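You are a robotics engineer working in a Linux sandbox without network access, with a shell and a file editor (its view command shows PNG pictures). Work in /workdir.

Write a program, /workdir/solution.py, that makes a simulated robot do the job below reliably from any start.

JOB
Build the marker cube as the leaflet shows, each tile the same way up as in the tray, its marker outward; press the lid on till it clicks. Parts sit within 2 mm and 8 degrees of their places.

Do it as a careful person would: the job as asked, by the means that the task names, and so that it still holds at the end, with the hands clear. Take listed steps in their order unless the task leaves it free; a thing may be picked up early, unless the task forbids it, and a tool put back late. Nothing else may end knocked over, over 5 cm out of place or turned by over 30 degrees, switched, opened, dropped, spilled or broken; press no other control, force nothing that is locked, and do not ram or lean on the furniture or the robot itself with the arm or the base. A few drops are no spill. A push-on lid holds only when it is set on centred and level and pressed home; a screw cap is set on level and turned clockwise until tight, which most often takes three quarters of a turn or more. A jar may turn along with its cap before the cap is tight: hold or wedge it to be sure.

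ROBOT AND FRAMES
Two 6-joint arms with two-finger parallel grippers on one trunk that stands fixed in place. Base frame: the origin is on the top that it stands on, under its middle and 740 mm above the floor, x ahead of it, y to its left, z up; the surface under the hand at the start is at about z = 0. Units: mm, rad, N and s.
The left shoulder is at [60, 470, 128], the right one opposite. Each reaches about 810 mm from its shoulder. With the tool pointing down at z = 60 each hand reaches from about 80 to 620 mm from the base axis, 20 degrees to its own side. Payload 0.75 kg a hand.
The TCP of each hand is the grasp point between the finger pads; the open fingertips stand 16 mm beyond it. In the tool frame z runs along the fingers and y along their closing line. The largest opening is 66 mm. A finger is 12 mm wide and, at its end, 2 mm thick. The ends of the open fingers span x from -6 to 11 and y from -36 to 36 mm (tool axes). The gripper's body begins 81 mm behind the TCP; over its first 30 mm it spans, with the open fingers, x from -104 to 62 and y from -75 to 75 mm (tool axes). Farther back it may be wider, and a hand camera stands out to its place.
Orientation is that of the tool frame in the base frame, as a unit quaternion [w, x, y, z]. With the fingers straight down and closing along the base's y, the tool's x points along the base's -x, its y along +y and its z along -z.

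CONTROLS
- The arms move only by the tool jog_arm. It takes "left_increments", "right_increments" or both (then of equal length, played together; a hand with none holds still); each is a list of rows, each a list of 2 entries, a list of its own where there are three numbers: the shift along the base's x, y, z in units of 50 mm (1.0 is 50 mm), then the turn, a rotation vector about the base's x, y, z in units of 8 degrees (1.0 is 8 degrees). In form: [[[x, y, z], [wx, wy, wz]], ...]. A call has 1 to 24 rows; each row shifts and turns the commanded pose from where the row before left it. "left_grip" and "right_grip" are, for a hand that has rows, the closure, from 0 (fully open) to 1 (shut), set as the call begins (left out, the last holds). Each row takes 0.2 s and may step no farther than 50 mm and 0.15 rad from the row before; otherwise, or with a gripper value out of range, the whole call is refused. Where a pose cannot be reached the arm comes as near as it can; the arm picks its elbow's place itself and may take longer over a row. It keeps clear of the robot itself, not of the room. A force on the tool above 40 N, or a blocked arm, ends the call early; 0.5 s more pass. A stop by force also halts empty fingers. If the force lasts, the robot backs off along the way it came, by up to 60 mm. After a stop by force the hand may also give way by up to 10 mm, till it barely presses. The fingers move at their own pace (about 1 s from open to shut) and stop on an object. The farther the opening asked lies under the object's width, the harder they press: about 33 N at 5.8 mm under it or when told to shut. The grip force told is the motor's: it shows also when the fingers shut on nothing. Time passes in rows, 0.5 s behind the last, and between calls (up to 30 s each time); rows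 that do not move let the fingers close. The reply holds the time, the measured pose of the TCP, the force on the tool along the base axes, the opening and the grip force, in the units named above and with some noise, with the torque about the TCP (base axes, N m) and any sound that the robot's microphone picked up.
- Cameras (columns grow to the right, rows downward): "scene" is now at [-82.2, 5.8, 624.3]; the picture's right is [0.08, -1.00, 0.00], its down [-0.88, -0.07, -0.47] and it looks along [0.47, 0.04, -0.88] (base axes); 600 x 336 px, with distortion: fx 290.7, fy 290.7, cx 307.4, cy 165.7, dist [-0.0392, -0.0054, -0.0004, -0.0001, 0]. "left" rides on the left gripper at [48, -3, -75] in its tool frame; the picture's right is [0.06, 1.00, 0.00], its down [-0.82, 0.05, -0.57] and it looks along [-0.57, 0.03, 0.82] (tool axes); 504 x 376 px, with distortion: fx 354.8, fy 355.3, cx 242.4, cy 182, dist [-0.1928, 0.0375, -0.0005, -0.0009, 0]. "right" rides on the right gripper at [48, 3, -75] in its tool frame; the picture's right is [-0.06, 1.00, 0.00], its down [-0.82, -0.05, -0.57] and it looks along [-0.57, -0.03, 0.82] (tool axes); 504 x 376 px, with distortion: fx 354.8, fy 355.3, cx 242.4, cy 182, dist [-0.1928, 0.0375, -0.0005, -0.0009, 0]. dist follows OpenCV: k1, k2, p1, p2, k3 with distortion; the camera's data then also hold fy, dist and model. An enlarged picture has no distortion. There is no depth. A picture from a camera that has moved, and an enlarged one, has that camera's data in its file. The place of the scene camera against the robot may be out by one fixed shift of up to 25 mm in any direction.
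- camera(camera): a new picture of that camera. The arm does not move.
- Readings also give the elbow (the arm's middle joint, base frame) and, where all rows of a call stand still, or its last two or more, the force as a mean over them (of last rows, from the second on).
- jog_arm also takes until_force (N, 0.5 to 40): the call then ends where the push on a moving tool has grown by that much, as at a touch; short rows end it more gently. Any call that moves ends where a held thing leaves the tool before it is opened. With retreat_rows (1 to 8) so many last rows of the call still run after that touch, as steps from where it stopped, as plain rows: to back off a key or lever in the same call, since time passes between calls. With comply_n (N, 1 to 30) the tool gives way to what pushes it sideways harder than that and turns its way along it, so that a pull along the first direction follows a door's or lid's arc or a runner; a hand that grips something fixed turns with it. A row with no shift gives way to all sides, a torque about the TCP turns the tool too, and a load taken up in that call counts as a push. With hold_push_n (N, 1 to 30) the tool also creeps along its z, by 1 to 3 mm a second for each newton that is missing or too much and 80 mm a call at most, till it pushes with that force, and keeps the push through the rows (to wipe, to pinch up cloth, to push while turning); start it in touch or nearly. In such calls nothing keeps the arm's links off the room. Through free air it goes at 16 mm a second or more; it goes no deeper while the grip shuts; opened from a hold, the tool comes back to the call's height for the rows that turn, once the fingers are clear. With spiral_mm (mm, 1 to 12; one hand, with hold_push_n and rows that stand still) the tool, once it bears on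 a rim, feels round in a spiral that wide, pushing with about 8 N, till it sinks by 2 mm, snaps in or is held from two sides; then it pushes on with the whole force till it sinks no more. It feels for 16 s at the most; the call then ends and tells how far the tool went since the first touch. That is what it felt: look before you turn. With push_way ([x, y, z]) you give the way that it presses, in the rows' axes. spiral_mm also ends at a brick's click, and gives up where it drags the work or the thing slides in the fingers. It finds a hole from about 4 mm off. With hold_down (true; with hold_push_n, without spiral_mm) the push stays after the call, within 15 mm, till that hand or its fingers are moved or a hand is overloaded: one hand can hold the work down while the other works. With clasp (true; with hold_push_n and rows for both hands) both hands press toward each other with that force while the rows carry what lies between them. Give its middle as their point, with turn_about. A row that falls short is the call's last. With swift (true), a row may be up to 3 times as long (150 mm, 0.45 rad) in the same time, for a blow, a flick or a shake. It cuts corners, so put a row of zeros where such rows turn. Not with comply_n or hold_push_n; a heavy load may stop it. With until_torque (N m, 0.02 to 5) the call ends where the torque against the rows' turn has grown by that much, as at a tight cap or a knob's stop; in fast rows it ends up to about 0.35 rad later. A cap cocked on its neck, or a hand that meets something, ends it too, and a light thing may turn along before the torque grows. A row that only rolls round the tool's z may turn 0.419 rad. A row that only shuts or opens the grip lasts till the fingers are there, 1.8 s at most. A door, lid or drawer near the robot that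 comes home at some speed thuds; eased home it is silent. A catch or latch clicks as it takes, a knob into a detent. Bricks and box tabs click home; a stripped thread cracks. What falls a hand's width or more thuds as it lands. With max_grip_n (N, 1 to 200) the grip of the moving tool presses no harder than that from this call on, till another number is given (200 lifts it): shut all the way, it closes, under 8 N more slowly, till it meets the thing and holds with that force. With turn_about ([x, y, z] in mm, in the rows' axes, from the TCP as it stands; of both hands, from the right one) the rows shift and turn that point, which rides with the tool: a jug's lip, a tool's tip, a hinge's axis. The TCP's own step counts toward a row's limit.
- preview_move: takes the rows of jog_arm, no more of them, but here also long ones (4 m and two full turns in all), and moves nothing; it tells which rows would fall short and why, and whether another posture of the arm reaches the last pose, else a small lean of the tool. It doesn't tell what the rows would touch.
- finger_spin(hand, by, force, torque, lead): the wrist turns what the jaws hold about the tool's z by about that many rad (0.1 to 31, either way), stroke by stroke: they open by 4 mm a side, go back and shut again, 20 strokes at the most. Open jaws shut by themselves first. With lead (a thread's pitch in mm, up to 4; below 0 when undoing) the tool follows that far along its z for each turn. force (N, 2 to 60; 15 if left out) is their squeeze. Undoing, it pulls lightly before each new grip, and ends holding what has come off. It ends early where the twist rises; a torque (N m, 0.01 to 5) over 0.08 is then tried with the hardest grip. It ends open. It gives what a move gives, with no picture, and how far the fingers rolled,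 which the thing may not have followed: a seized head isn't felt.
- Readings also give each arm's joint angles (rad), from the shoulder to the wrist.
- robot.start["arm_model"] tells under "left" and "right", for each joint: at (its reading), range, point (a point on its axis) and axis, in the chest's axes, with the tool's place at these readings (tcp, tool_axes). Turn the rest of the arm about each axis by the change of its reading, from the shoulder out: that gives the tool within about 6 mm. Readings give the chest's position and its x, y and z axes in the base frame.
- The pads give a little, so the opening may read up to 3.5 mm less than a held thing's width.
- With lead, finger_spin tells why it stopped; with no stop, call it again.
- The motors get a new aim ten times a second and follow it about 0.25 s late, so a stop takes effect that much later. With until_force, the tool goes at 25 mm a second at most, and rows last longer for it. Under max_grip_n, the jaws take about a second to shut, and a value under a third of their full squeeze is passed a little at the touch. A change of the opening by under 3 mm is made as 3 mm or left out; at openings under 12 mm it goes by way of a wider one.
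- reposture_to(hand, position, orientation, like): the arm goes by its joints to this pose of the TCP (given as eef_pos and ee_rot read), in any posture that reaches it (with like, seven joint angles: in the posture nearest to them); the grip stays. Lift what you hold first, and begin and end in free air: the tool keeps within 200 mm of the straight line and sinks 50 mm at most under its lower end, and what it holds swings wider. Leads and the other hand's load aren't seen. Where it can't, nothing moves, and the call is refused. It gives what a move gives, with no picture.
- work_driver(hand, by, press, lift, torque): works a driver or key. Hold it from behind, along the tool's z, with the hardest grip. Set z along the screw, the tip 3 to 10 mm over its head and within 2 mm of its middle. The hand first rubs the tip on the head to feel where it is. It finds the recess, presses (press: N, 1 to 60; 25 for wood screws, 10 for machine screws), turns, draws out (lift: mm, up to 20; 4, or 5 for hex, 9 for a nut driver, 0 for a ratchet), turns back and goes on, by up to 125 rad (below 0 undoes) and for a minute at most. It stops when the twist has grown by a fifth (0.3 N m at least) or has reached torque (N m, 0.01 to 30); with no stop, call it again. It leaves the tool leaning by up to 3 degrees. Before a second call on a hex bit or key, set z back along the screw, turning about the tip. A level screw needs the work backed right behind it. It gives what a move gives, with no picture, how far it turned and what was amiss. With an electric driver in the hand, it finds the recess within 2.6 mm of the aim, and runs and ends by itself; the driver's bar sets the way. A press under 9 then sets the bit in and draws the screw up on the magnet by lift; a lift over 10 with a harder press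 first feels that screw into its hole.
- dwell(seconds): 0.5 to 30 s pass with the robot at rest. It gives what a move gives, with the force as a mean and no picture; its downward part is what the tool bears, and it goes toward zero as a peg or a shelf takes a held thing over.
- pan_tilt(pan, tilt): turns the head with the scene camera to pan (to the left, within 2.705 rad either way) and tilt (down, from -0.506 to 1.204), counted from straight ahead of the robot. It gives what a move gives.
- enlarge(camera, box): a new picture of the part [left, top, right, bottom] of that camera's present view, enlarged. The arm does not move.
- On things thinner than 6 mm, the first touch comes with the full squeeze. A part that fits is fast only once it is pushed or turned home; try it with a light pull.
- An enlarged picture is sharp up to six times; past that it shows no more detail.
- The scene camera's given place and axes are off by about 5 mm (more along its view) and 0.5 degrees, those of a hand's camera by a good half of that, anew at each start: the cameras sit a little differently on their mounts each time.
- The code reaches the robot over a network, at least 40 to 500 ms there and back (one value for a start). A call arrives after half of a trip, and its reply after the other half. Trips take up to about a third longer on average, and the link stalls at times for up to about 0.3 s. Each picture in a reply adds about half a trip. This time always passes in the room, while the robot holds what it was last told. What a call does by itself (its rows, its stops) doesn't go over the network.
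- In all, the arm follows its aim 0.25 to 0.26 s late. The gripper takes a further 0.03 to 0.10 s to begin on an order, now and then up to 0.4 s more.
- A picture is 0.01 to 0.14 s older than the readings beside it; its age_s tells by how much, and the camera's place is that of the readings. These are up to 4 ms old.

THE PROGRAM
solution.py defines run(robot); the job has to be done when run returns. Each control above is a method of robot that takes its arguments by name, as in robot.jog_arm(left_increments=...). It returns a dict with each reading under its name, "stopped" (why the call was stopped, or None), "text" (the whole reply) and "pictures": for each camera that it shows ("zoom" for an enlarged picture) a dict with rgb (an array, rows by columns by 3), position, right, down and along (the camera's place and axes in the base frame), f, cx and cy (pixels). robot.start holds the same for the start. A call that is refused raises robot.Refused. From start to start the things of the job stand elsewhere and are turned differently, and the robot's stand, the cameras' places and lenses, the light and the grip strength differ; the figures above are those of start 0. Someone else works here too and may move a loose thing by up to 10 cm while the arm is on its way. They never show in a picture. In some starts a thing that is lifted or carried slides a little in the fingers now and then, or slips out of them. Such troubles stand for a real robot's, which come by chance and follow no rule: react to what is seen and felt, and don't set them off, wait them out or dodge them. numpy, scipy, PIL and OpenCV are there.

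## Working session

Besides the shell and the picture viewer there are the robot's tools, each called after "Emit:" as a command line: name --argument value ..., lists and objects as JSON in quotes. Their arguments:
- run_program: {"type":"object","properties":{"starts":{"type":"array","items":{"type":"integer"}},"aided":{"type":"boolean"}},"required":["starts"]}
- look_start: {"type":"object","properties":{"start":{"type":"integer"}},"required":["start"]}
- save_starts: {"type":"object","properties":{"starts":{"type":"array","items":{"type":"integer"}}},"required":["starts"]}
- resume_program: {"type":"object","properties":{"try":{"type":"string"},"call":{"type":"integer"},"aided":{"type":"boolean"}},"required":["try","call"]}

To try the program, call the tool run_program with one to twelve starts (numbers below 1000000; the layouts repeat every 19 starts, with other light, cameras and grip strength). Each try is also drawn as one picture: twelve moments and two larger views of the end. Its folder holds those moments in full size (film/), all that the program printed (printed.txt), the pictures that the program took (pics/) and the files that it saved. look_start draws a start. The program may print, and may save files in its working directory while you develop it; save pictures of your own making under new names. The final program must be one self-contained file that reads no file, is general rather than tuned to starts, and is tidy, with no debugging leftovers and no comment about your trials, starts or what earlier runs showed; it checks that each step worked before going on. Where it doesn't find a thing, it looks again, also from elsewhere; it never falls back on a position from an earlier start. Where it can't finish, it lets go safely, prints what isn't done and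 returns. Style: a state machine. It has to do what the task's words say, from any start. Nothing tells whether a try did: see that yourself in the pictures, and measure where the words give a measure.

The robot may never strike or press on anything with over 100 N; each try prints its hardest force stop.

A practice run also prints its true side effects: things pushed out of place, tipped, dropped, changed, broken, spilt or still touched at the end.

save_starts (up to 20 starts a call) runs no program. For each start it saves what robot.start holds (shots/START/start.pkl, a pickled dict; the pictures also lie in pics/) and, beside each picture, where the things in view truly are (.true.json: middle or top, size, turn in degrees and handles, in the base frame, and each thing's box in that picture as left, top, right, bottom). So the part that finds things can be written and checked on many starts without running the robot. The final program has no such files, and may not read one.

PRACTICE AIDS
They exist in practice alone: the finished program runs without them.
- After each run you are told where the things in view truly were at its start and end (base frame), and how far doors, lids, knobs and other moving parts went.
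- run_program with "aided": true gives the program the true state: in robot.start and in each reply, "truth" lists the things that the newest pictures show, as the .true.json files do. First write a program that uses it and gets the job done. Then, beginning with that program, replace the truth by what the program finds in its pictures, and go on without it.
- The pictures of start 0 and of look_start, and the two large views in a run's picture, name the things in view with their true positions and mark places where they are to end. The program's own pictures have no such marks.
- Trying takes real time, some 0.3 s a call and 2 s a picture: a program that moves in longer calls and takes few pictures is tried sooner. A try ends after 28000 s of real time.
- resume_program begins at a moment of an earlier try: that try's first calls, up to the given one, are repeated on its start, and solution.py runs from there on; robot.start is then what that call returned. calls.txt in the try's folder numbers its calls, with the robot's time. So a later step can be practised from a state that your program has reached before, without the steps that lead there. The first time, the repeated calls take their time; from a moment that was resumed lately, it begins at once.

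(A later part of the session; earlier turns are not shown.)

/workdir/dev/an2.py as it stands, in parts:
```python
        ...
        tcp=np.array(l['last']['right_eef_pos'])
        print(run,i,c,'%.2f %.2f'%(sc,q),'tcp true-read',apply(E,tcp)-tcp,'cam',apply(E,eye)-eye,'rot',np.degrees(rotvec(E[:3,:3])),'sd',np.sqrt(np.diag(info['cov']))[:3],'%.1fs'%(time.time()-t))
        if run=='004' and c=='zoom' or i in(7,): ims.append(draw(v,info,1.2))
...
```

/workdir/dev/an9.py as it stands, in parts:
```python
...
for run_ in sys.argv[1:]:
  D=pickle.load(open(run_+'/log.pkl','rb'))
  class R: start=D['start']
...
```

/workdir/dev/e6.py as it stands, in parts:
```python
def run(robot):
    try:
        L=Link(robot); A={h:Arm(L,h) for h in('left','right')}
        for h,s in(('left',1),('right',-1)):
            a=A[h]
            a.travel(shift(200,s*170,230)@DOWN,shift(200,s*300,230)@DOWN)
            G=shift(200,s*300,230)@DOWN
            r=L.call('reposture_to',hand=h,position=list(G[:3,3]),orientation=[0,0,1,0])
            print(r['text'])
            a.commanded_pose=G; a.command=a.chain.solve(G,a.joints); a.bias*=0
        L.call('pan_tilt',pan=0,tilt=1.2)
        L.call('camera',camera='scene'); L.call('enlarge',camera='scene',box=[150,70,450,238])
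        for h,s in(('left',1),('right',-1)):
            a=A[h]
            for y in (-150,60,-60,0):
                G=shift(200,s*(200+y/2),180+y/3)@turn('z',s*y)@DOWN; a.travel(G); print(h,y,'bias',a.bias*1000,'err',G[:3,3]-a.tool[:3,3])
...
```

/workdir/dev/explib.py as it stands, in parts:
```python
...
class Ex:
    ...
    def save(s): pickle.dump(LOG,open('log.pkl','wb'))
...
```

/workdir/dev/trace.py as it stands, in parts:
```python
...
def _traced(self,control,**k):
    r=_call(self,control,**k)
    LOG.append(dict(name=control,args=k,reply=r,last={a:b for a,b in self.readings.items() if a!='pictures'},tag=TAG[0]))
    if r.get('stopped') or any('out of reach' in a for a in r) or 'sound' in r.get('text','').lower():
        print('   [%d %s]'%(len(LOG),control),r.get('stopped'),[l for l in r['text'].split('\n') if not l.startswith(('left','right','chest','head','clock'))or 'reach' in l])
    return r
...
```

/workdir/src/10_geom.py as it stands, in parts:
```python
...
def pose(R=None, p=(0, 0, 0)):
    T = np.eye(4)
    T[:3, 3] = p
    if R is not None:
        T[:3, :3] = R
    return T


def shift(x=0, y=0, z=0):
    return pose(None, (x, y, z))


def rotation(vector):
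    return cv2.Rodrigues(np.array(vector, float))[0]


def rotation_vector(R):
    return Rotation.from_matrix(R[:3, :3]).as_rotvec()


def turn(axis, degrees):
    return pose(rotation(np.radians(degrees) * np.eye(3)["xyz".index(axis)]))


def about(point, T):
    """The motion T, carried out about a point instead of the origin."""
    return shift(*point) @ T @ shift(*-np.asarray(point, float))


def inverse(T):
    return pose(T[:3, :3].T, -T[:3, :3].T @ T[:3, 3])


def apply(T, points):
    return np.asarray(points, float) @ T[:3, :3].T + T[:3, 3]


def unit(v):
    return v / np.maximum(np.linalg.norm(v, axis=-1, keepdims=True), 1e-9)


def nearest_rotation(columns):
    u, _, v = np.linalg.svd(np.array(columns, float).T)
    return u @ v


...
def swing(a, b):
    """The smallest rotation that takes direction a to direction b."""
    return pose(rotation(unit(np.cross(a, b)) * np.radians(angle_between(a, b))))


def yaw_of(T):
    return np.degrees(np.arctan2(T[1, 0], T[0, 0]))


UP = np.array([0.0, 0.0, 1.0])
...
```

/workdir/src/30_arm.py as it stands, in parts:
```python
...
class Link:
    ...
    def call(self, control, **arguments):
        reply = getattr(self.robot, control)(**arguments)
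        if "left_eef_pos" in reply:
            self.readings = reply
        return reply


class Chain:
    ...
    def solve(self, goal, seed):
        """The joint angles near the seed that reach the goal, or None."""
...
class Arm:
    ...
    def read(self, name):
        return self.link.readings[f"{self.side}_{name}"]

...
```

View /workdir/dev/a.png

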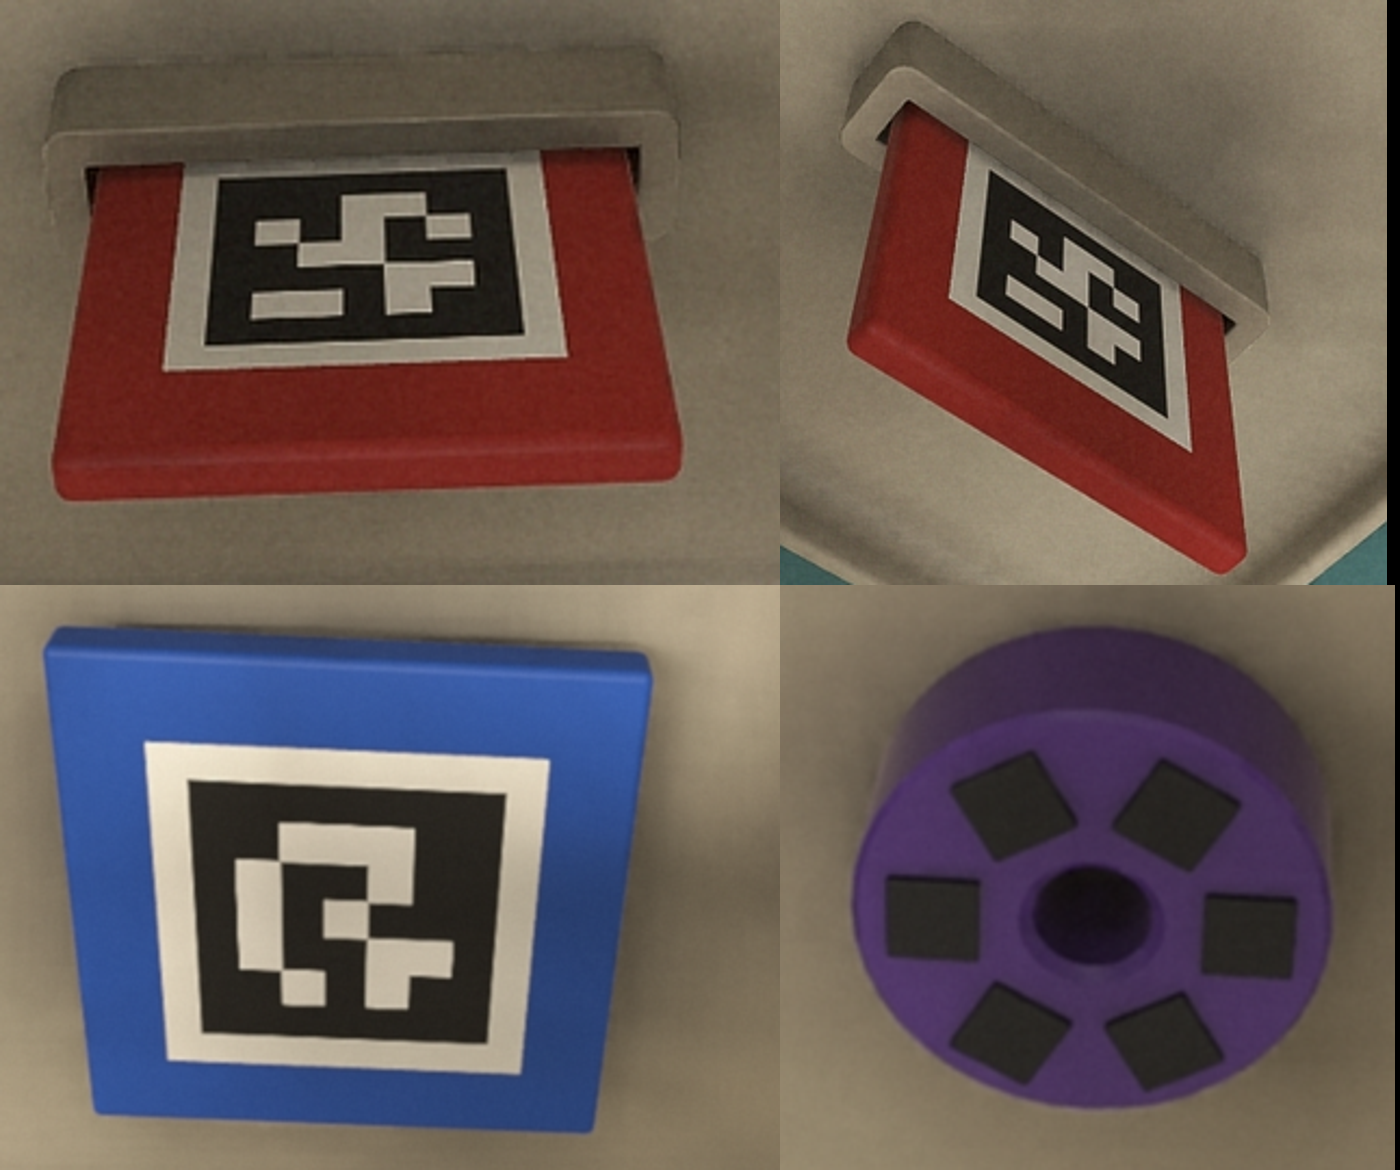

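View /workdir/dev/b.png

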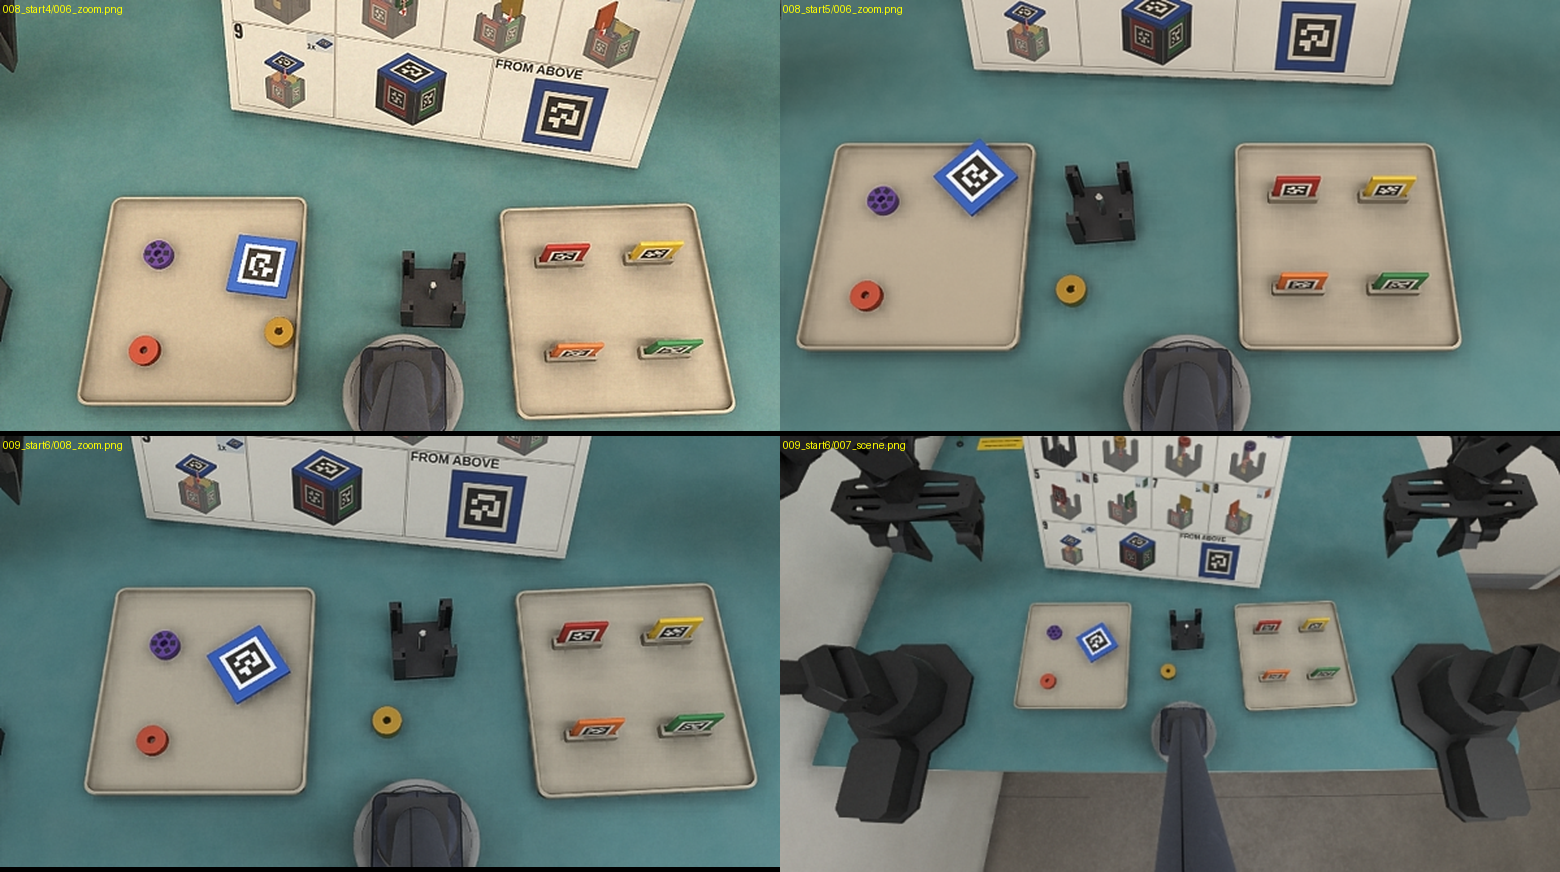

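```bash
cd /workdir; cat > src/20_shapes.py <<'E'


# ---------------------------------------------------------------------------------------------
# Shapes. Each gives the edges that can be seen from an eye, and convex solids that hide others.
# An edge sample is a row: point, tangent, outward direction, colour step (zeros if unknown).
# ---------------------------------------------------------------------------------------------

BRIGHT = np.ones(3) / np.sqrt(3)
NO_STEP = np.zeros(3)


def box_corners(low, high):
    return np.array(list(itertools.product(*zip(low, high))), float)


def solid(corners):
    return np.unique(ConvexHull(corners).equations.round(5), axis=0)


def hidden(points, eye, solids, margin):
    """Which points lie in or behind one of the solids, grown by the margin."""
    result = np.zeros(len(points), bool)
    for planes in solids:
        height = points @ planes[:, :3].T + planes[:, 3] - margin
        rate = (eye - points) @ planes[:, :3].T
        crossing = -height / np.where(abs(rate) < 1e-9, 1e-9, rate)
        enter = np.where(rate <= -1e-9, crossing, 0).max(axis=1)
        leave = np.where(rate > -1e-9, crossing, 1).min(axis=1)
        result |= np.maximum(enter, 0) < np.minimum(leave, 1)
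    return result


def samples(points, tangent, outward=NO_STEP, step=NO_STEP):
    return np.hstack([np.broadcast_to(part, np.shape(points)) for part in (points, tangent, outward, step)])


def segment(a, b, spacing, outward=NO_STEP, step=NO_STEP):
    a, b = np.array(a, float), np.array(b, float)
    count = max(1, round(np.linalg.norm(b - a) / spacing))
    return samples(a + ((np.arange(count) + 0.5) / count)[:, None] * (b - a), unit(b - a), outward, step)


def moved(rows, T):
    return np.hstack([apply(T, rows[:, :3]), rows[:, 3:6] @ T[:3, :3].T, rows[:, 6:9] @ T[:3, :3].T, rows[:, 9:]])


def rounded_edges(rows, radius, colour_key, eye):
    """Edges between two faces, whose normals stand in a row's last six columns."""
    first, second = rows[:, 6:9], rows[:, 9:]
    core = rows[:, :3] - radius * (first + second)
    a, b = (((eye - core) * normal).sum(axis=1, keepdims=True) for normal in (first, second))
    outward = unit(abs(b) * first + abs(a) * second)
    outline = samples(core + radius * outward, rows[:, 3:6], outward, colour_key)[(a * b < 0)[:, 0]]
    crease = samples(core + radius * unit(first + second), rows[:, 3:6])[((a > 0) & (b > 0))[:, 0]]
    return outline, crease


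class Ring:
    """A ring with its origin at the middle of its underside."""
    RADIUS, HOLE = 13.0, 3.4

    def __init__(self, height, colour_key):
        self.height, self.key = height, unit(np.array(colour_key, float))
        self.centre = np.array([0, 0, height / 2])
        angles = np.arange(48) * np.pi / 24
        radial = np.c_[np.cos(angles), np.sin(angles), np.zeros(48)]
        tangent = np.cross(UP, radial)
        self.rims = np.vstack([samples(radial * self.RADIUS + z * UP, tangent, radial, side * UP)
                               for z, side in ((0, -1), (height, 1))])
        self.holes = [samples(radial * self.HOLE + z * UP, tangent, radial, -BRIGHT)[::2] for z in (0.7, height - 0.7)]
        self.corners = self.rims[::2, :3]
        self.solids = [solid(self.corners)]

    def edges(self, eye):
        rows = list(rounded_edges(self.rims, 0.4, self.key, eye))
        if abs(unit(eye - self.centre)[2]) > 0.5:
            rows.append(self.holes[int(eye[2] > 0)])
        distance = np.hypot(*eye[:2])
        if distance > 2 * self.RADIUS:
            for sign in (-1, 1):
                angle = np.arctan2(eye[1], eye[0]) + sign * np.arccos(self.RADIUS / distance)
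                radial = np.array([np.cos(angle), np.sin(angle), 0])
                foot = radial * self.RADIUS
                rows.append(segment(foot + UP, foot + (self.height - 1) * UP, 2, radial, self.key))
        return np.vstack(rows)


class Plate:
    """A rounded slab with a marker of 9 by 9 cells; face is the marker's pose (x right, y up, z out)."""

    def __init__(self, low, high, rounding, colour_key, face, cell):
        self.rounding, self.key = rounding, unit(np.array(colour_key, float))
        self.face, self.cell = face, cell
        self.corners = box_corners(low, high)
        self.centre = self.corners.mean(axis=0)
        self.solids = [solid(self.corners)]
        rims = []
        for a, b in itertools.combinations(self.corners, 2):
            if np.count_nonzero(a != b) == 1:
                normals = [np.sign(a - self.centre) * axis for axis in np.eye(3)[a == b]]
                rims.append(segment(a + unit(b - a) * rounding, b - unit(b - a) * rounding, 1.6, *normals))
        self.rims = np.vstack(rims)
        self.marker = np.vstack([
            moved(segment((-half + 1, half, 0), (half - 1, half, 0), 2.0, (0, 1, 0), step), face @ turn("z", angle))
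            for half, step in ((4.5 * cell, BRIGHT), (3.5 * cell, -BRIGHT)) for angle in (0, 90, 180, 270)])

    def faces(self, eye):
        return unit(apply(inverse(self.face), eye))[2] > 0.12

    def edges(self, eye):
        outline = rounded_edges(self.rims, self.rounding, self.key, eye)[0]
        return np.vstack([outline, self.marker]) if self.faces(eye) else outline

    def cells(self):
        """The middles of the marker's cells, row by row from the top."""
        row, column = np.divmod(np.arange(81), 9)
        return apply(self.face, np.c_[column - 4, 4 - row, np.zeros(81)] * self.cell)


class Frame:
    """The cube's frame: a base, a pin and four slotted posts. Its origin is the middle of its foot."""
    HALF, HEIGHT, BASE, PIN_TOP, SLOT = 28.0, 50.0, 6.0, 42.0, 24.1

    def __init__(self):
        half, top, lip, root, inner, outer = self.HALF, self.HEIGHT, 17.2, 20.2, 21.7, 26.5
        section = [(half, half), (lip, half), (lip, outer), (root, outer), (root, inner), (lip, inner),
                   (lip, lip), (inner, lip), (inner, root), (outer, root), (outer, lip), (half, lip)]
        quarter = np.vstack(
            [segment((*section[i - 1], top), (*section[i], top), 1.6) for i in range(12)]
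            + [segment((*section[i], self.BASE + 2), (*section[i], top - 2), 5) for i in (0, 1, 5, 6, 7, 11)]
            + [segment((-26, half, 0), (26, half, 0), 3), segment((-16, half, self.BASE), (16, half, self.BASE), 3)])
        blocks = [((root, root), (half, half)), ((lip, outer), (half, half)),
                  ((outer, lip), (half, half)), ((lip, lip), (inner, inner))]
        turns = [turn("z", 90 * k) for k in range(4)]
        self.rows = np.vstack([moved(quarter, T) for T in turns])
        self.solids = [solid(apply(T, box_corners((*low, 0), (*high, top)))) for T in turns for low, high in blocks]
        self.solids += [solid(box_corners((-half, -half, 0), (half, half, self.BASE))),
                        solid(box_corners((-3, -3, 0), (3, 3, self.PIN_TOP)))]
        self.corners = box_corners((-half, -half, 0), (half, half, top))
        self.centre = self.corners.mean(axis=0)

    def edges(self, eye):
        return self.rows[~hidden(self.rows[:, :3], eye, self.solids, -0.03)]


class Fingers:
    """Both fingers at some opening, in the tool frame."""
    TIP = np.array([3.55, 0.0, 16.4])    # midway between the ends of the fingers

    def __init__(self, opening):
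        self.centre = np.array([48.0, 0.0, -75.0])
        near, far, outer = (8.63, -0.07, 16.4), (-1.5, -0.07, 16.4), (8.63, 1.0, 16.4)
        lines = [(near, far, 1.2, (0, -1, 0)), (far, (-14.1, 3.39, -18.6), 2.0, (0, -1, 0)),
                 (outer, (14.86, 13.25, -13.6), 2.0, (1, 0, 0))]
        blade = np.array([near, far, outer, (-1.5, 1.0, 16.4), *box_corners((-23.5, 6, -45), (21.5, 26, -45))])
        knuckle = box_corners((-24, 1, -66), (24, 75, -36))
        rows, self.solids = [], []
        for side in (-1, 1):
            T = shift(y=side * opening / 2) @ pose(np.diag([1, side, 1]))
            rows += [moved(segment(*line, -BRIGHT)[1:], T) for line in lines]
            self.solids += [solid(apply(T, blade)), solid(apply(T, knuckle))]
        self.rows = np.vstack(rows)

    def edges(self, eye):
        return self.rows


class Block:
    """A box that only hides things."""

    def __init__(self, low, high):
        self.solids = [solid(box_corners(low, high))]
E
cat > src/25_vision.py <<'E'


# ---------------------------------------------------------------------------------------------
# Pictures
# ---------------------------------------------------------------------------------------------

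class View:
    """One picture with its camera. Blockers are (shape, pose) pairs that hide parts of it."""

    def __init__(self, picture, correction=np.eye(4), blockers=()):
        self.rgb = picture["rgb"]
        self.size = np.array(self.rgb.shape[1::-1])
        axes = nearest_rotation([picture["right"], picture["down"], picture["along"]])
        self.pose = correction @ pose(axes, picture["position"])
        self.eye = self.pose[:3, 3]
        self.focal = np.array([picture["f"], picture.get("fy", picture["f"])], float)
        self.middle = np.array([picture["cx"], picture["cy"]], float)
        self.distortion = np.array(picture.get("dist", np.zeros(5)), float)
        self.blockers = list(blockers)
        self.gradients = {}

    def project(self, points):
        local = (np.asarray(points, float) - self.eye) @ self.pose[:3, :3]
        x, y = np.moveaxis(local[..., :2] / np.maximum(local[..., 2:], 1e-3), -1, 0)
        k1, k2, p1, p2, _ = self.distortion
        r2 = np.minimum(x * x + y * y, 2.0)
        gain = 1 + k1 * r2 + k2 * r2 * r2
        return np.stack([x * gain + 2 * p1 * x * y + p2 * (r2 + 2 * x * x),
                         y * gain + p1 * (r2 + 2 * y * y) + 2 * p2 * x * y], -1) * self.focal + self.middle

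    def ray(self, pixel):
        pixels = (np.asarray(pixel, float).reshape(-1, 1, 2) - self.middle) / self.focal
        xy = cv2.undistortPointsIter(pixels, np.eye(3), self.distortion, None, None, (3, 20, 1e-8))[:, 0]
        return unit(np.c_[xy, np.ones(len(xy))] @ self.pose[:3, :3].T).reshape(*np.shape(pixel)[:-1], 3)

    def at_height(self, pixel, z):
        ray = self.ray(pixel)
        return self.eye + ray * (z - self.eye[2]) / np.minimum(ray[..., 2:], -1e-3)

    def scale(self, point):
        """Pixels to the millimetre at a point."""
        return self.focal[0] / np.linalg.norm(point - self.eye)

    def sees(self, points, blockers=(), margin=0.7):
        pixels = self.project(points)
        clear = ((pixels > 2) & (pixels < self.size - 3)).all(axis=1)
        for shape, T in self.blockers + list(blockers):
            clear &= ~hidden(apply(inverse(T), points), apply(inverse(T), self.eye), shape.solids, margin)
        return clear

    def colours(self, points):
        pixels = self.project(points).astype(np.float32)[None]
        return cv2.remap(self.rgb, pixels[..., 0], pixels[..., 1], cv2.INTER_LINEAR)[0]

    def gradient(self, blur):
        if blur not in self.gradients:
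            image = cv2.GaussianBlur(self.rgb.astype(np.float32) * (blur * 1.25 / 16), (0, 0), blur)
            self.gradients[blur] = [cv2.Sobel(image, -1, dx, 1 - dx, ksize=1) for dx in (1, 0)]
        return self.gradients[blur]

    def edges(self, shape, T, blockers=()):
        """The shape's edge samples in this picture: rows, pixels and outward normals."""
        rows = shape.edges(apply(inverse(T), self.eye))
        world = moved(rows, T)
        pixels = self.project(world[:, :3])
        along, outward = (self.project(world[:, :3] + 0.1 * world[:, i:i + 3]) - pixels for i in (3, 6))
        normals = unit(along[:, ::-1] * [-1, 1])
        normals[(normals * outward).sum(axis=1) < 0] *= -1
        keep = np.linalg.norm(along, axis=1) > 0.02 * self.scale(T[:3, 3])
        keep &= self.sees(world[:, :3], blockers)
        return rows[keep], pixels[keep], normals[keep]

    def nearest_edges(self, pixels, normals, steps, reach):
        """How far along each normal the picture has a matching edge, and how strong that is (0 to 1)."""
        offsets = np.arange(-np.ceil(reach), np.ceil(reach) + 0.01, 0.5)
        probe = (pixels[:, None] + offsets[None, :, None] * normals[:, None]).astype(np.float32)
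        gx, gy = (cv2.remap(g, probe[..., 0], probe[..., 1], cv2.INTER_CUBIC)
                  for g in self.gradient(1.0 if reach < 7 else 1.5))
        nx, ny = normals[:, 0, None, None], normals[:, 1, None, None]
        across, along = gx * nx + gy * ny, gy * nx - gx * ny
        known = steps.any(axis=1)[:, None]
        strength = np.where(known, -(across * steps[:, None]).sum(axis=2), np.linalg.norm(across, axis=2))
        slant = np.where(known, abs((along * steps[:, None]).sum(axis=2)), np.linalg.norm(along, axis=2))
        middle = strength[:, 1:-1]
        peak = (middle >= strength[:, :-2]) & (middle > strength[:, 2:]) & (middle > np.maximum(0.35, 1.5 * slant[:, 1:-1]))
        score = peak * np.minimum(middle, 2.0) * np.exp(-0.5 * (offsets[1:-1] / (0.6 * reach)) ** 2)
        best, found = score.argmax(axis=1) + 1, score.max(axis=1) > 0
        before, top, after = (strength[np.arange(len(best)), best + i] for i in (-1, 0, 1))
        offset = offsets[best] + 0.25 * (before - after) / np.minimum(before - 2 * top + after, -1e-9)
        return found * offset, found * np.minimum(top / 2, 1)


def fit(view, shape, guess, spread, reach, blockers=()):
    """Refines a pose on the picture's edges, starting up to reach (mm) off.

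    The spread (mm, degrees) says how far the guess may be wrong. Returns the pose and the share of
    the shape's edge samples that lie on an edge of the picture.
    """
    prior = np.diag(1 / np.r_[np.broadcast_to(spread[0], 3), np.radians(np.broadcast_to(spread[1], 3))] ** 2)
    scale = view.scale(apply(guess, shape.centre))
    close = max(1.0, 0.2 * scale)
    T = guess
    for span in np.geomspace(max(reach * scale, 2 * close), 2 * close, 6):
        rows, pixels, normals = view.edges(shape, T, blockers)
        if len(rows) < 15:
            return guess, 0.0
        offsets, strengths = view.nearest_edges(pixels, normals, rows[:, 9:], span)
        targets = pixels + offsets[:, None] * normals
        arms = rows[:, :3] - shape.centre
        for round_ in range(4):
            pixels = view.project(apply(T, rows[:, :3]))
            misses = ((targets - pixels) * normals).sum(axis=1)
            slope = np.stack([((view.project(apply(T, rows[:, :3] + 1e-3 * axis)) - pixels) * normals).sum(axis=1)
                              for axis in np.eye(3)], axis=1) * 1e3
            jacobian = np.hstack([slope, np.cross(arms, slope)])
            width = max(0.7 * close, 0.6 * span / (1 + round_))
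            weights = strengths / (1 + (misses / width) ** 2) ** 2 / width ** 2
            back = about(-shape.centre, inverse(T) @ guess)
            step = np.linalg.solve(jacobian.T @ (jacobian * weights[:, None]) + prior,
                                   jacobian.T @ (weights * misses) + prior @ np.r_[back[:3, 3], rotation_vector(back)])
            T = T @ about(shape.centre, pose(rotation(step[3:]), step[:3]))
    return T, float(((strengths > 0) & (abs(misses) < close)).mean())


def slide(view, T, point, pixels):
    """The pose swung about the camera, so that a point of it moves by so many pixels."""
    at = view.project(apply(T, point))
    return about(view.eye, swing(view.ray(at), view.ray(at + pixels))) @ T


def search(view, shape, guesses, reach, blockers=()):
    """Slides each guess over the picture by up to reach (mm); returns the one that lies best on edges."""
    scale = view.scale(apply(guesses[0], shape.centre))
    shrink = min(1.0, 1.6 / scale)
    reach = int(reach * scale * shrink) + 1
    image = cv2.resize(view.rgb.astype(np.float32), None, fx=shrink, fy=shrink, interpolation=cv2.INTER_AREA)
    image = cv2.GaussianBlur(image, (0, 0), 1.0)
    gx, gy = (cv2.Sobel(image, -1, dx, 1 - dx, ksize=1) for dx in (1, 0))
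    slopes = [np.linalg.norm(gx * np.cos(a) + gy * np.sin(a), axis=2) for a in np.arange(12) * np.pi / 12]
    maps = [np.pad(np.tanh(np.maximum(slopes[k] - slopes[k - 6], 0) / 14), reach + 1, constant_values=0.15)
            for k in range(12)]
    best_score, best = 0.0, guesses[0]
    for T in guesses:
        _, pixels, normals = view.edges(shape, T, blockers)
        directions = np.round(np.arctan2(normals[:, 1], normals[:, 0]) * 12 / np.pi).astype(int) % 12
        votes = np.zeros((2 * reach + 1, 2 * reach + 1), np.float32)
        for (u, v), k in zip(((pixels + 0.5) * shrink).astype(int) + 1, directions):
            votes += maps[k][v:v + 2 * reach + 1, u:u + 2 * reach + 1]
        row, column = np.unravel_index(votes.argmax(), votes.shape)
        score = votes[row, column] / (len(pixels) + 20)
        if score > best_score:
            best_score, best = score, slide(view, T, shape.centre, (np.array([column, row]) - reach) / shrink)
    return best


def has_colour(rgb, hue, tolerance=12):
    hsv = cv2.cvtColor(rgb.reshape(1, -1, 3).astype(np.float32) / 255, cv2.COLOR_RGB2HSV).reshape(rgb.shape)
    return (abs((hsv[..., 0] - hue + 180) % 360 - 180) < tolerance) & (hsv[..., 1] > 0.45) & (hsv[..., 2] > 0.1)


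def patches(mask, least_area):
    """The convex outlines of the connected patches of a mask."""
    mask = cv2.morphologyEx(mask.astype(np.uint8), cv2.MORPH_CLOSE, np.ones((3, 3), np.uint8))
    contours = cv2.findContours(mask, cv2.RETR_EXTERNAL, cv2.CHAIN_APPROX_SIMPLE)[0]
    hulls = [cv2.convexHull(contour).astype(np.float32) for contour in contours]
    return [hull for hull in hulls if cv2.contourArea(hull) > least_area]


def centroid(hull):
    moments = cv2.moments(hull)
    return np.array([moments["m10"], moments["m01"]]) / max(moments["m00"], 1e-6)


def lay_on_patch(view, corners, T, patch):
    """Moves a pose level over the table till its outline covers a patch; returns it and the overlap."""
    def outline():
        return cv2.convexHull(view.project(apply(T, corners)).astype(np.float32))

    height = apply(T, corners)[:, 2].mean()
    target = view.at_height(centroid(patch), height)
    T = shift(*(target - apply(T, corners).mean(axis=0))) @ T
    T = shift(*(target - view.at_height(centroid(outline()), height))) @ T
    common = cv2.intersectConvexConvex(outline(), patch)[0]
    return T, common / (cv2.contourArea(outline()) + cv2.contourArea(patch) - common)


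def read_marker(view, plate, T):
    """The marker's 5 by 5 cells (True where white), or None where the picture shows no marker."""
    cells = plate.cells()
    if not plate.faces(apply(inverse(T), view.eye)):
        return None
    shades = view.colours(apply(T, cells)).min(axis=1).reshape(9, 9).astype(float)
    ring = np.maximum(*abs(np.mgrid[-4:5, -4:5]))
    seen = view.sees(apply(T, cells)).reshape(9, 9)
    if not seen[ring <= 2].all():
        return None
    white, black = np.percentile(shades[(ring == 4) & seen], 60), np.median(shades[(ring == 3) & seen])
    bright = shades > 0.45 * white + 0.55 * black
    if white < 1.6 * black + 15 or bright[(ring == 3) & seen].mean() > 0.15:
        return None
    return bright[2:7, 2:7]
E
cat > dev/dv.py <<'E'
import sys,pickle,time,glob,json,os
import numpy as np,cv2
np.set_printoptions(suppress=True,precision=2,linewidth=220)
for f in sorted(glob.glob('/workdir/src/*.py')): exec(compile(open(f).read(),f,'exec'),globals())
from PIL import Image
def load(run):
    D=pickle.load(open(glob.glob(f'/workdir/runs/{run}*/log.pkl')[0] if '/' not in run else run+'/log.pkl','rb'))
    return D if isinstance(D,dict) else dict(log=D,start=None)
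def toolT(r,h):
    w,x,y,z=r[h+'_ee_rot']; return pose(Rotation.from_quat([x,y,z,w]).as_matrix(),r[h+'_eef_pos'])
def draw(view,items,scale=1.5,im=None,gamma=1):
    rgb=view.rgb if gamma==1 else (255*(view.rgb/255.)**gamma).astype(np.uint8)
    if im is None: im=cv2.resize(rgb,None,fx=scale,fy=scale,interpolation=cv2.INTER_CUBIC)
    for it in items:
        shape,T=it[:2]; rows,px,n=view.edges(shape,T,it[2] if len(it)>2 else ())
        if len(rows)==0: continue
        c=max(1,0.2*view.scale(apply(T,shape.centre)))
        off,w=view.nearest_edges(px,n,rows[:,9:],3*c)
        for u,r,ww in zip(px,off,w):
            col=(0,255,0) if ww>0 and abs(r)<c else (255,0,255) if ww>0 else (0,200,255)
            cv2.circle(im,tuple(((u+0.5)*scale*16-8).astype(int)),20,col,-1,cv2.LINE_AA,4)
    return im
def tile_up(ims,out='/workdir/dev/a.png',cols=3):
    w=max(i.shape[1] for i in ims);h=max(i.shape[0] for i in ims)
    M=Image.new('RGB',(w*cols,h*((len(ims)+cols-1)//cols)))
    for i,im in enumerate(ims): M.paste(Image.fromarray(im),(w*(i%cols),h*(i//cols)))
    M.save(out)
def desc(T): return '%s yaw %.1f tilt %s'%(T[:3,3].round(2),yaw_of(T),np.degrees(np.cross(UP,T[:3,2]))[:2].round(2))
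def truth_of(start,name):
    return [a for a in json.load(open(f'/workdir/shots/{start%19}/pics/000_scene.true.json'))['things'] if name in a['name']][0]
E
cat > dev/t1.py <<'E'
from dv import *
L=load('006')['log']
def tile(cell=3.0,zc=22,r=1.0,out=0.2): return Plate((-19.5,-2,0),(19.5,2,44),r,(1,-1,0),shift(0,-2-out,zc)@turn('x',90),cell)
def lid(cell=4.3,r=1.0,out=0.1,th=6): return Plate((-28,-28,0),(28,28,th),r,(-1,-0.3,1.3),shift(z=th+out),cell)
S={'ballast':(Ring(14,(1,0.5,-1.5)),39),'damper':(Ring(9,(1,-1,0)),9),'sensor':(Ring(10,(0.3,-1,0.7)),272),'lid':(lid(),220),'tile':(tile(),2)}
ims=[];keep=[]
for i,l in enumerate(L):
    if l['name']!='enlarge' or l['tag'] not in S: continue
    sh,hue=S[l['tag']]; v=View(l['reply']['pictures']['zoom']); t=time.time()
    corners=sh.corners if l['tag']!='tile' else box_corners((-19.5,-2,10),(19.5,2,44))
    z=11.5 if l['tag']=='lid' else 4
    yaws=[0] if isinstance(sh,Ring) else np.arange(0,90,6) if l['tag']=='lid' else np.arange(-130,-50,5)
    best=max(((lay_on_patch(v,corners,shift(z=z)@turn('z',y),p)) for p in patches(has_colour(v.rgb,hue),200) for y in yaws),key=lambda b:b[1])
    bl=[(Block((-23,-5,0),(23,5,10.5)),best[0])] if l['tag']=='tile' else []
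    T,q=fit(v,sh,best[0],(10,6),4,bl)
    bl=[(Block((-23,-5,0),(23,5,10.5)),T)] if l['tag']=='tile' else []
    T,q=fit(v,sh,T,(10,6),1,bl)
    print(l['tag'],'%.2f %.2f'%(best[1],q),desc(T),'%.2fs'%(time.time()-t))
    if isinstance(sh,Plate):
        m=read_marker(v,sh,T); print(None if m is None else ' '.join(''.join(str(int(c)) for c in r) for r in m))
    ims.append(draw(v,[(sh,T,bl)],1.1)); keep.append((l['tag'],v,T,bl))
tile_up(ims)
E
cd dev; python t1.py
```

```text
ballast 0.98 0.87 [123.54 112.65   2.2 ] yaw -0.1 tilt [-1.23 -3.3 ] 0.06s
damper 0.99 0.86 [ 95.95 225.35   2.96] yaw 0.0 tilt [-0.51 -3.41] 0.04s
sensor 0.57 0.83 [188.86 227.95   3.8 ] yaw 0.0 tilt [ 0.22 -3.42] 0.04s
lid 0.97 0.86 [190.49 160.24  10.77] yaw 0.8 tilt [ 0.1 -2.3] 0.05s
00010 11011 10100 10001 01110
tile 0.95 0.84 [ 183.99 -150.69    1.54] yaw -91.5 tilt [-0.04  1.23] 0.05s
01011 11000 00110 10101 01100
tile 0.93 0.83 [ 186.03 -150.8     1.19] yaw -91.3 tilt [0.41 1.49] 0.05s
01011 11000 00110 10101 01100
tile 0.81 1.00 [ 187.92 -140.54   -3.15] yaw -91.3 tilt [6.79 1.01] 0.05s
None
tile 0.86 1.00 [ 184.39 -147.82    1.6 ] yaw -91.5 tilt [1.7  1.83] 0.05s
None
tile 0.83 0.98 [ 184.62 -148.43    1.51] yaw -91.3 tilt [-0.11  2.09] 0.04s
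None
```

View /workdir/dev/a.png

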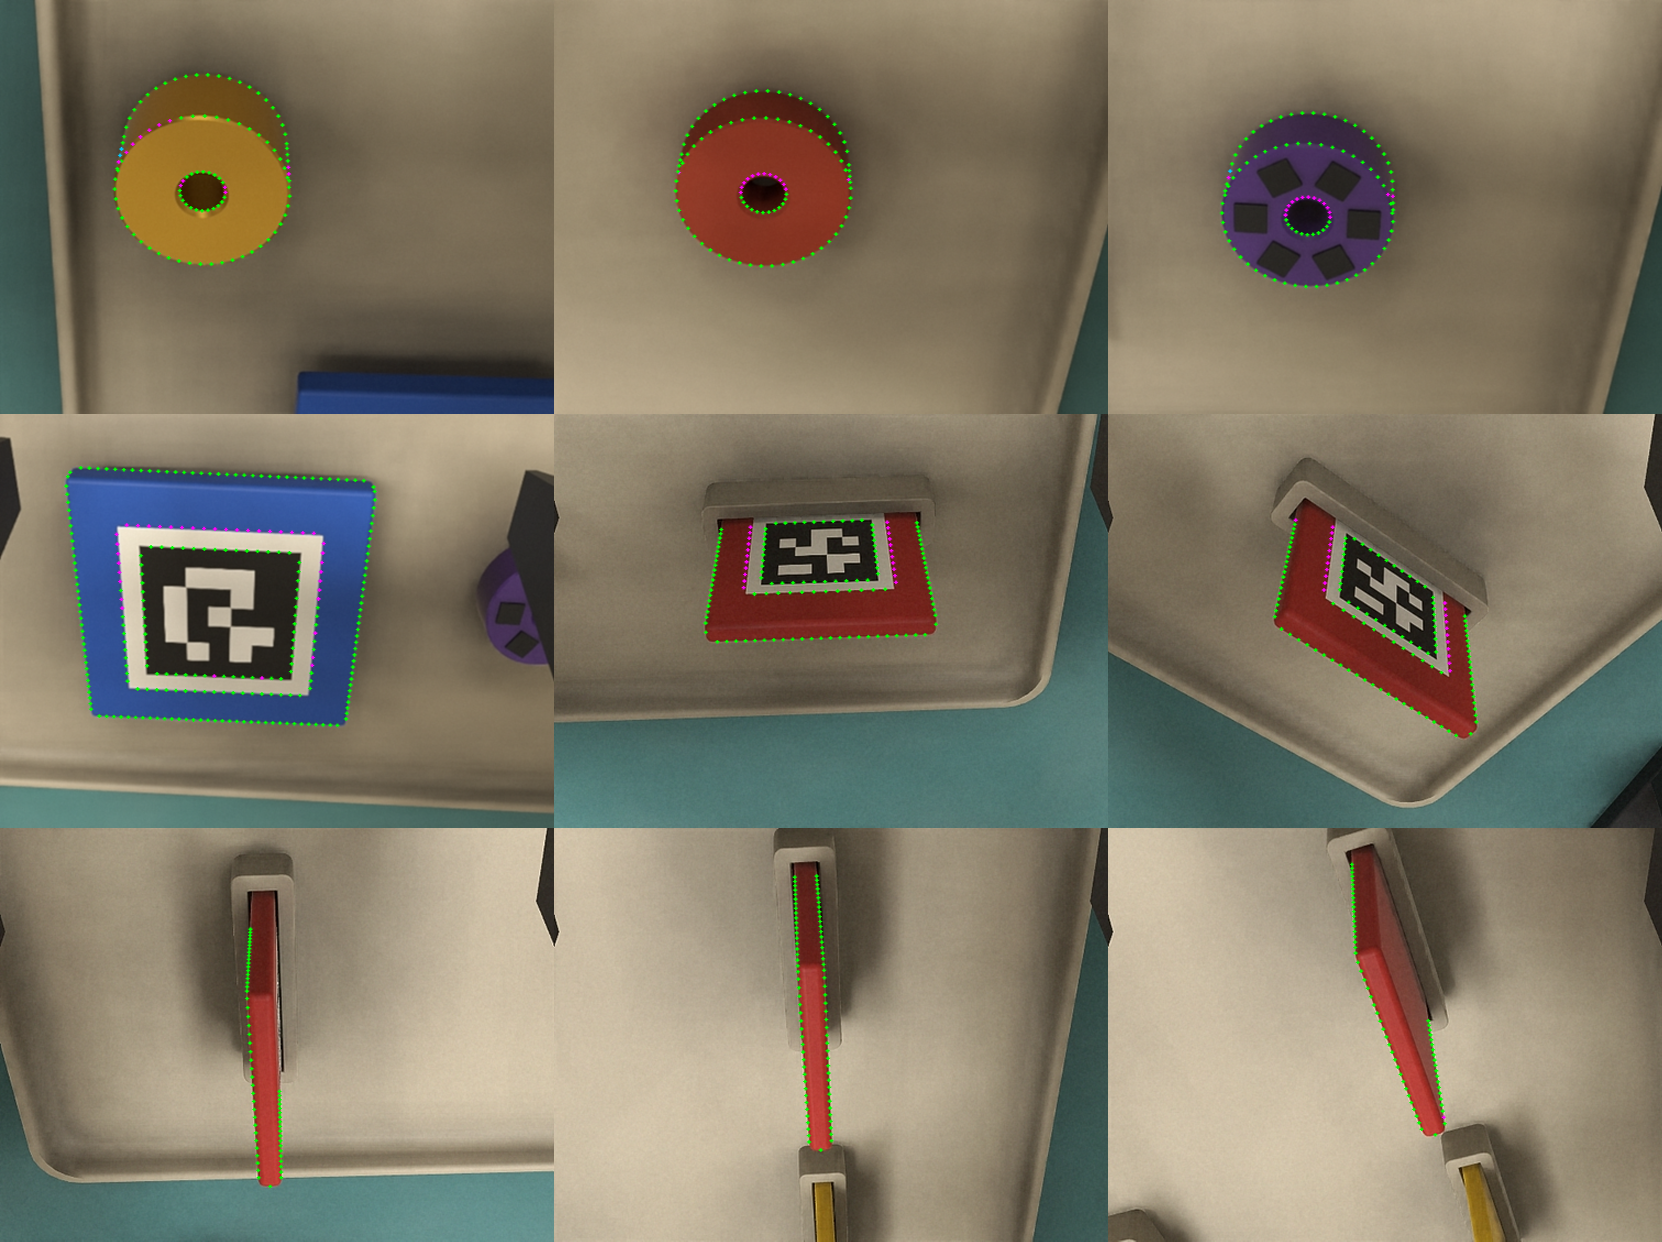

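```bash
cd /workdir; python - <<'E'
import re
s=open('src/20_shapes.py').read()
s=s.replace("""    def __init__(self, low, high, rounding, colour_key, face, cell):""","""    def __init__(self, low, high, rounding, colour_key, face, cell, border):""")
s=s.replace("((4.5 * cell, BRIGHT), (3.5 * cell, -BRIGHT))","((3.5 * cell + border, BRIGHT), (3.5 * cell, -BRIGHT))")
open('src/20_shapes.py','w').write(s)
E
cat >> dev/dv.py <<'E'
def calibrate(make,x0,items,sig,iters=4,reach=4):
    """items: (view,T,blockers). Joint fit of shape parameters and poses (sample sets must keep their order)."""
    x=np.array(x0,float); items=[list(i) for i in items]
    for it in range(iters):
        H=np.diag(1/np.square(np.array(sig,float)))*0.25; g=H@(np.array(x0)-x); allr=[]
        for I in items:
            v,T,bl=I; sh=make(x); T,q=fit(v,sh,T,(10,10),0.8,bl); I[1]=T
            rows,px,n=v.edges(sh,T,bl); off,w=v.nearest_edges(px,n,rows[:,9:],reach)
            Jp=[]
            for e in np.eye(len(x)):
                r2=make(x+e*0.01).edges(apply(inverse(T),v.eye))
                d=np.linalg.norm(r2[None,:,:3]-rows[:,None,:3],axis=2)+np.linalg.norm(r2[None,:,3:6]-rows[:,None,3:6],axis=2); k=d.argmin(1)
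                Jp.append(((v.project(apply(T,r2[k,:3]))-px)*n).sum(1)*100*(d.min(1)<0.1))
            sl=np.stack([((v.project(apply(T,rows[:,:3]+1e-3*a))-px)*n).sum(1) for a in np.eye(3)],1)*1e3
            Jq=np.hstack([sl,np.cross(rows[:,:3]-sh.centre,sl)]); Jp=np.array(Jp).T
            ww=w/(1+(off/(reach/2/(1+it*.5)))**2)**2
            A=Jq.T@(Jq*ww[:,None])+np.diag([1e-4]*3+[1]*3); B=Jq.T@(Jp*ww[:,None]); Ai=np.linalg.inv(A)
            H=H+Jp.T@(Jp*ww[:,None])-B.T@Ai@B; g=g+Jp.T@(ww*off)-B.T@Ai@(Jq.T@(ww*off)); allr+=list(abs(off[w>0]))
        x=x+np.linalg.solve(H,g)
    print('params',x.round(3),'sd',(0.5*np.sqrt(np.diag(np.linalg.inv(H)))).round(2),'median res px %.2f'%np.median(allr))
    return x,items
E
cd dev; sed -i 's/,cell)$/,cell,2.6)/' t1.py; cat >> t1.py <<'E'
calibrate(lambda x:Plate((-19.5,-2,0),(19.5,2,44),x[0],(1,-1,0),shift(0,-2-x[1],x[2])@turn('x',90),x[3],x[4]),[1,.2,22,3,2.6],[k[1:] for k in keep if k[0]=='tile'],[.5,.3,1,.3,.5])
calibrate(lambda x:Plate((-28,-28,0),(28,28,x[0]),x[1],(-1,-0.3,1.3),shift(z=x[0]+x[2]),x[3],x[4]),[6,1,.2,4.3,3.8],[k[1:] for k in keep if k[0]=='lid'],[1,.5,.1,.3,.5])
for k in keep:
    v=k[1]; hsv=cv2.cvtColor(v.rgb.astype(np.float32)/255,cv2.COLOR_RGB2HSV)
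    sh=S[k[0]][0]; m=np.zeros(v.rgb.shape[:2],np.uint8); cv2.fillConvexPoly(m,cv2.convexHull(v.project(apply(k[2],sh.corners)).astype(np.int32)),1)
    m=(m>0)&(hsv[...,1]>0.35); print(k[0],np.percentile((hsv[m][:,0]+30)%360-30,[5,25,50,75,95]),np.percentile(hsv[m][:,1],[5,50,95]),np.percentile(hsv[:30,:,1],[50,99]))
E
python t1.py | tail -12
```

```text
None
params [ 1.21  0.28 22.57  2.96  2.61] sd [0.14 0.05 0.1  0.01 0.02] median res px 0.07
params [6.16 1.1  0.2  4.34 3.91] sd [0.16 0.17 0.07 0.01 0.02] median res px 0.05
ballast [34.58 36.43 38.74 39.17 39.68] [0.62 0.76 0.85] [0.26 0.32]
damper [10.   10.59 10.91 11.38 13.47] [0.67 0.74 0.77] [0.27 0.29]
sensor [270.61 271.67 272.86 274.62 281.54] [0.37 0.44 0.49] [0.24 0.27]
lid [220.41 220.87 221.25 221.74 223.64] [0.54 0.65 0.67] [0.23 0.24]
tile [ 3.57  4.83  5.75  6.86 30.39] [0.47 0.75 0.79] [0.23 0.29]
tile [ 3.64  4.77  5.68  6.82 22.5 ] [0.5  0.74 0.78] [0.23 0.27]
tile [ 3.16  3.96  4.78  6.86 10.82] [0.5  0.71 0.76] [0.23 0.3 ]
tile [ 2.88  3.69  4.62  6.58 11.25] [0.5  0.7  0.76] [0.22 0.33]
tile [ 3.    4.12  6.67 10.   16.26] [0.43 0.65 0.76] [0.23 0.64]
```

```bash
cd /workdir/dev; python - <<'E'
from dv import *
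D=load('009')
for l in D['log']:
    if l['name'] in('camera','enlarge','pan_tilt'): print(l['name'],list(l['reply'].keys()), l['reply']['text'][:300] if l['name']!='pan_tilt' else '')
ims=[]
for s in range(19):
    d=pickle.load(open(f'../shots/{s}/start.pkl','rb'))
    for h in('left','right'):
        v=View(d['pictures'][h]); T=toolT(d,h); F=Fingers(66)
        T1,q=fit(v,F,T,(2.5,0.3),0.1)
        F.centre=F.TIP; T0=search(v,F,[T],8); F=Fingers(66)
        T0=shift(*(apply(T0,F.TIP)-apply(T,F.TIP)))@T
        T2,q2=fit(v,F,T0,(3,0.3),1.0); E=inverse(T)@T2
        print(s,h,'%.2f'%q2,apply(E,F.TIP)-F.TIP,np.degrees(rotation_vector(E)))
L=load('006')['log']
for i in (47,49,51,53):
    v=View(L[i]['reply']['pictures']['left']);T=toolT(L[i]['last'],'left');F=Fingers(L[i]['last']['left_gripper_width'])
    T2,q=fit(v,F,T,(3,.3),2); print(q,apply(inverse(T)@T2,F.TIP)-F.TIP)
    uv=np.stack(np.meshgrid(np.arange(0,504,4),np.arange(0,376,4)),-1).reshape(-1,2); P=v.eye+v.ray(uv)*150
    ok=v.sees(P,[(F,T2)]); im=v.rgb.copy()
    for u in uv[~ok]: im[u[1],u[0]]=(255,0,0)
    ims.append(im)
tile_up(ims,cols=2)
E
```

```text
pan_tilt ['stopped', 'text', 'clock', 'left_eef_pos', 'left_ee_rot', 'left_wrist_force', 'left_moment', 'left_gripper_width', 'left_gripper_force', 'left_joint angles', 'left_elbow', 'right_eef_pos', 'right_ee_rot', 'right_wrist_force', 'right_moment', 'right_gripper_width', 'right_gripper_force', 'right_joint angles', 'right_elbow', 'chest position', 'chest axes', 'head pan, tilt', 'pictures'] 
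camera ['stopped', 'text', 'taken', 'pictures'] taken
enlarge ['stopped', 'text', '1.94 times; it has an f, cx and cy of its own', 'pictures'] 1.94 times; it has an f, cx and cy of its own
0 left 1.00 [ 1.26 -0.66 -0.81] [ 0.01 -0.02 -0.01]
0 right 1.00 [ 4.58  1.77 -0.37] [ 0.01 -0.01 -0.03]
1 left 1.00 [ 3.51 -1.35 -1.37] [ 0.02 -0.02 -0.01]
1 right 0.99 [-0.22 -0.98 -2.14] [ 0.02 -0.   -0.04]
2 left 0.97 [-2.17 -1.7   2.54] [-0.    0.02  0.01]
2 right 1.00 [-2.75  4.   -0.25] [ 0.01  0.01 -0.  ]
3 left 1.00 [-0.07 -0.93 -0.32] [-0.01 -0.    0.01]
3 right 0.96 [2.35 0.08 0.53] [ 0.02 -0.   -0.03]
4 left 1.00 [ 0.9  -0.85  1.06] [-0.01 -0.01  0.01]
4 right 1.00 [-2.14 -0.61  1.02] [-0.    0.01 -0.  ]
5 left 1.00 [ 2.14 -0.8  -0.82] [ 0.   -0.01  0.  ]
5 right 1.00 [ 4.28  0.1  -2.06] [ 0.02 -0.01  0.02]
6 left 1.00 [ 0.45 -2.84  0.24] [ 0.   -0.    0.01]
6 right 0.99 [2.83 2.   0.01] [-0.01 -0.01  0.01]
7 left 0.97 [ 1.5   2.5  -4.52] [-0.03 -0.02  0.05]
7 right 1.00 [-3.82  2.45  0.43] [-0.01  0.02  0.  ]
8 left 1.00 [1.83 0.16 0.71] [-0.02  0.    0.02]
8 right 0.99 [-2.43  0.01 -0.04] [ 0.    0.01 -0.01]
9 left 1.00 [-1.31  0.54  0.14] [-0.01  0.01  0.01]
9 right 0.96 [ 1.58  0.47 -0.26] [ 0.01 -0.   -0.01]
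10 left 1.00 [-1.69 -1.68 -1.87] [0.01 0.   0.01]
10 right 1.00 [ 6.23  1.87 -4.61] [-0.03 -0.04 -0.04]
11 left 0.95 [-4.89 -1.62 -0.47] [-0.02  0.02  0.03]
11 right 1.00 [-1.52  2.65 -0.95] [-0.    0.01 -0.  ]
12 left 0.97 [0.53 1.12 0.37] [ 0.01  0.01 -0.02]
12 right 0.99 [-4.25  0.33  1.98] [-0.01  0.04  0.01]
13 left 1.00 [ 0.25 -1.17  0.97] [-0.  0.  0.]
13 right 1.00 [ 3.44 -2.44  2.14] [-0.  0.  0.]
14 left 0.99 [-1.37 -0.28 -2.98] [-0.01 -0.01  0.03]
14 right 0.99 [-0.75 -2.39  4.34] [-0.    0.02 -0.01]
15 left 1.00 [-1.42 -2.55 -2.06] [ 0.01  0.   -0.  ]
15 right 1.00 [-0.54 -0.82  2.07] [-0.    0.01  0.01]
16 left 1.00 [ 0.62 -0.02 -0.07] [-0.01  0.01  0.02]
16 right 1.00 [ 1.98 -0.54  1.78] [ 0. -0. -0.]
17 left 1.00 [-1.24 -2.39 -0.56] [-0.  0. -0.]
17 right 0.99 [-0.57 -2.33  2.48] [ 0.02  0.01 -0.04]
18 left 0.99 [-4.08  3.71  2.95] [ 0.04  0.04 -0.04]
18 right 0.97 [-1.08 -0.84 -0.86] [ 0.02 -0.01 -0.04]
1.0 [ 0.47 -0.42 -0.41]
1.0 [ 0.17 -0.43 -0.27]
1.0 [ 0.1  -0.48 -0.13]
0.975 [-0.04 -0.38 -0.02]
```

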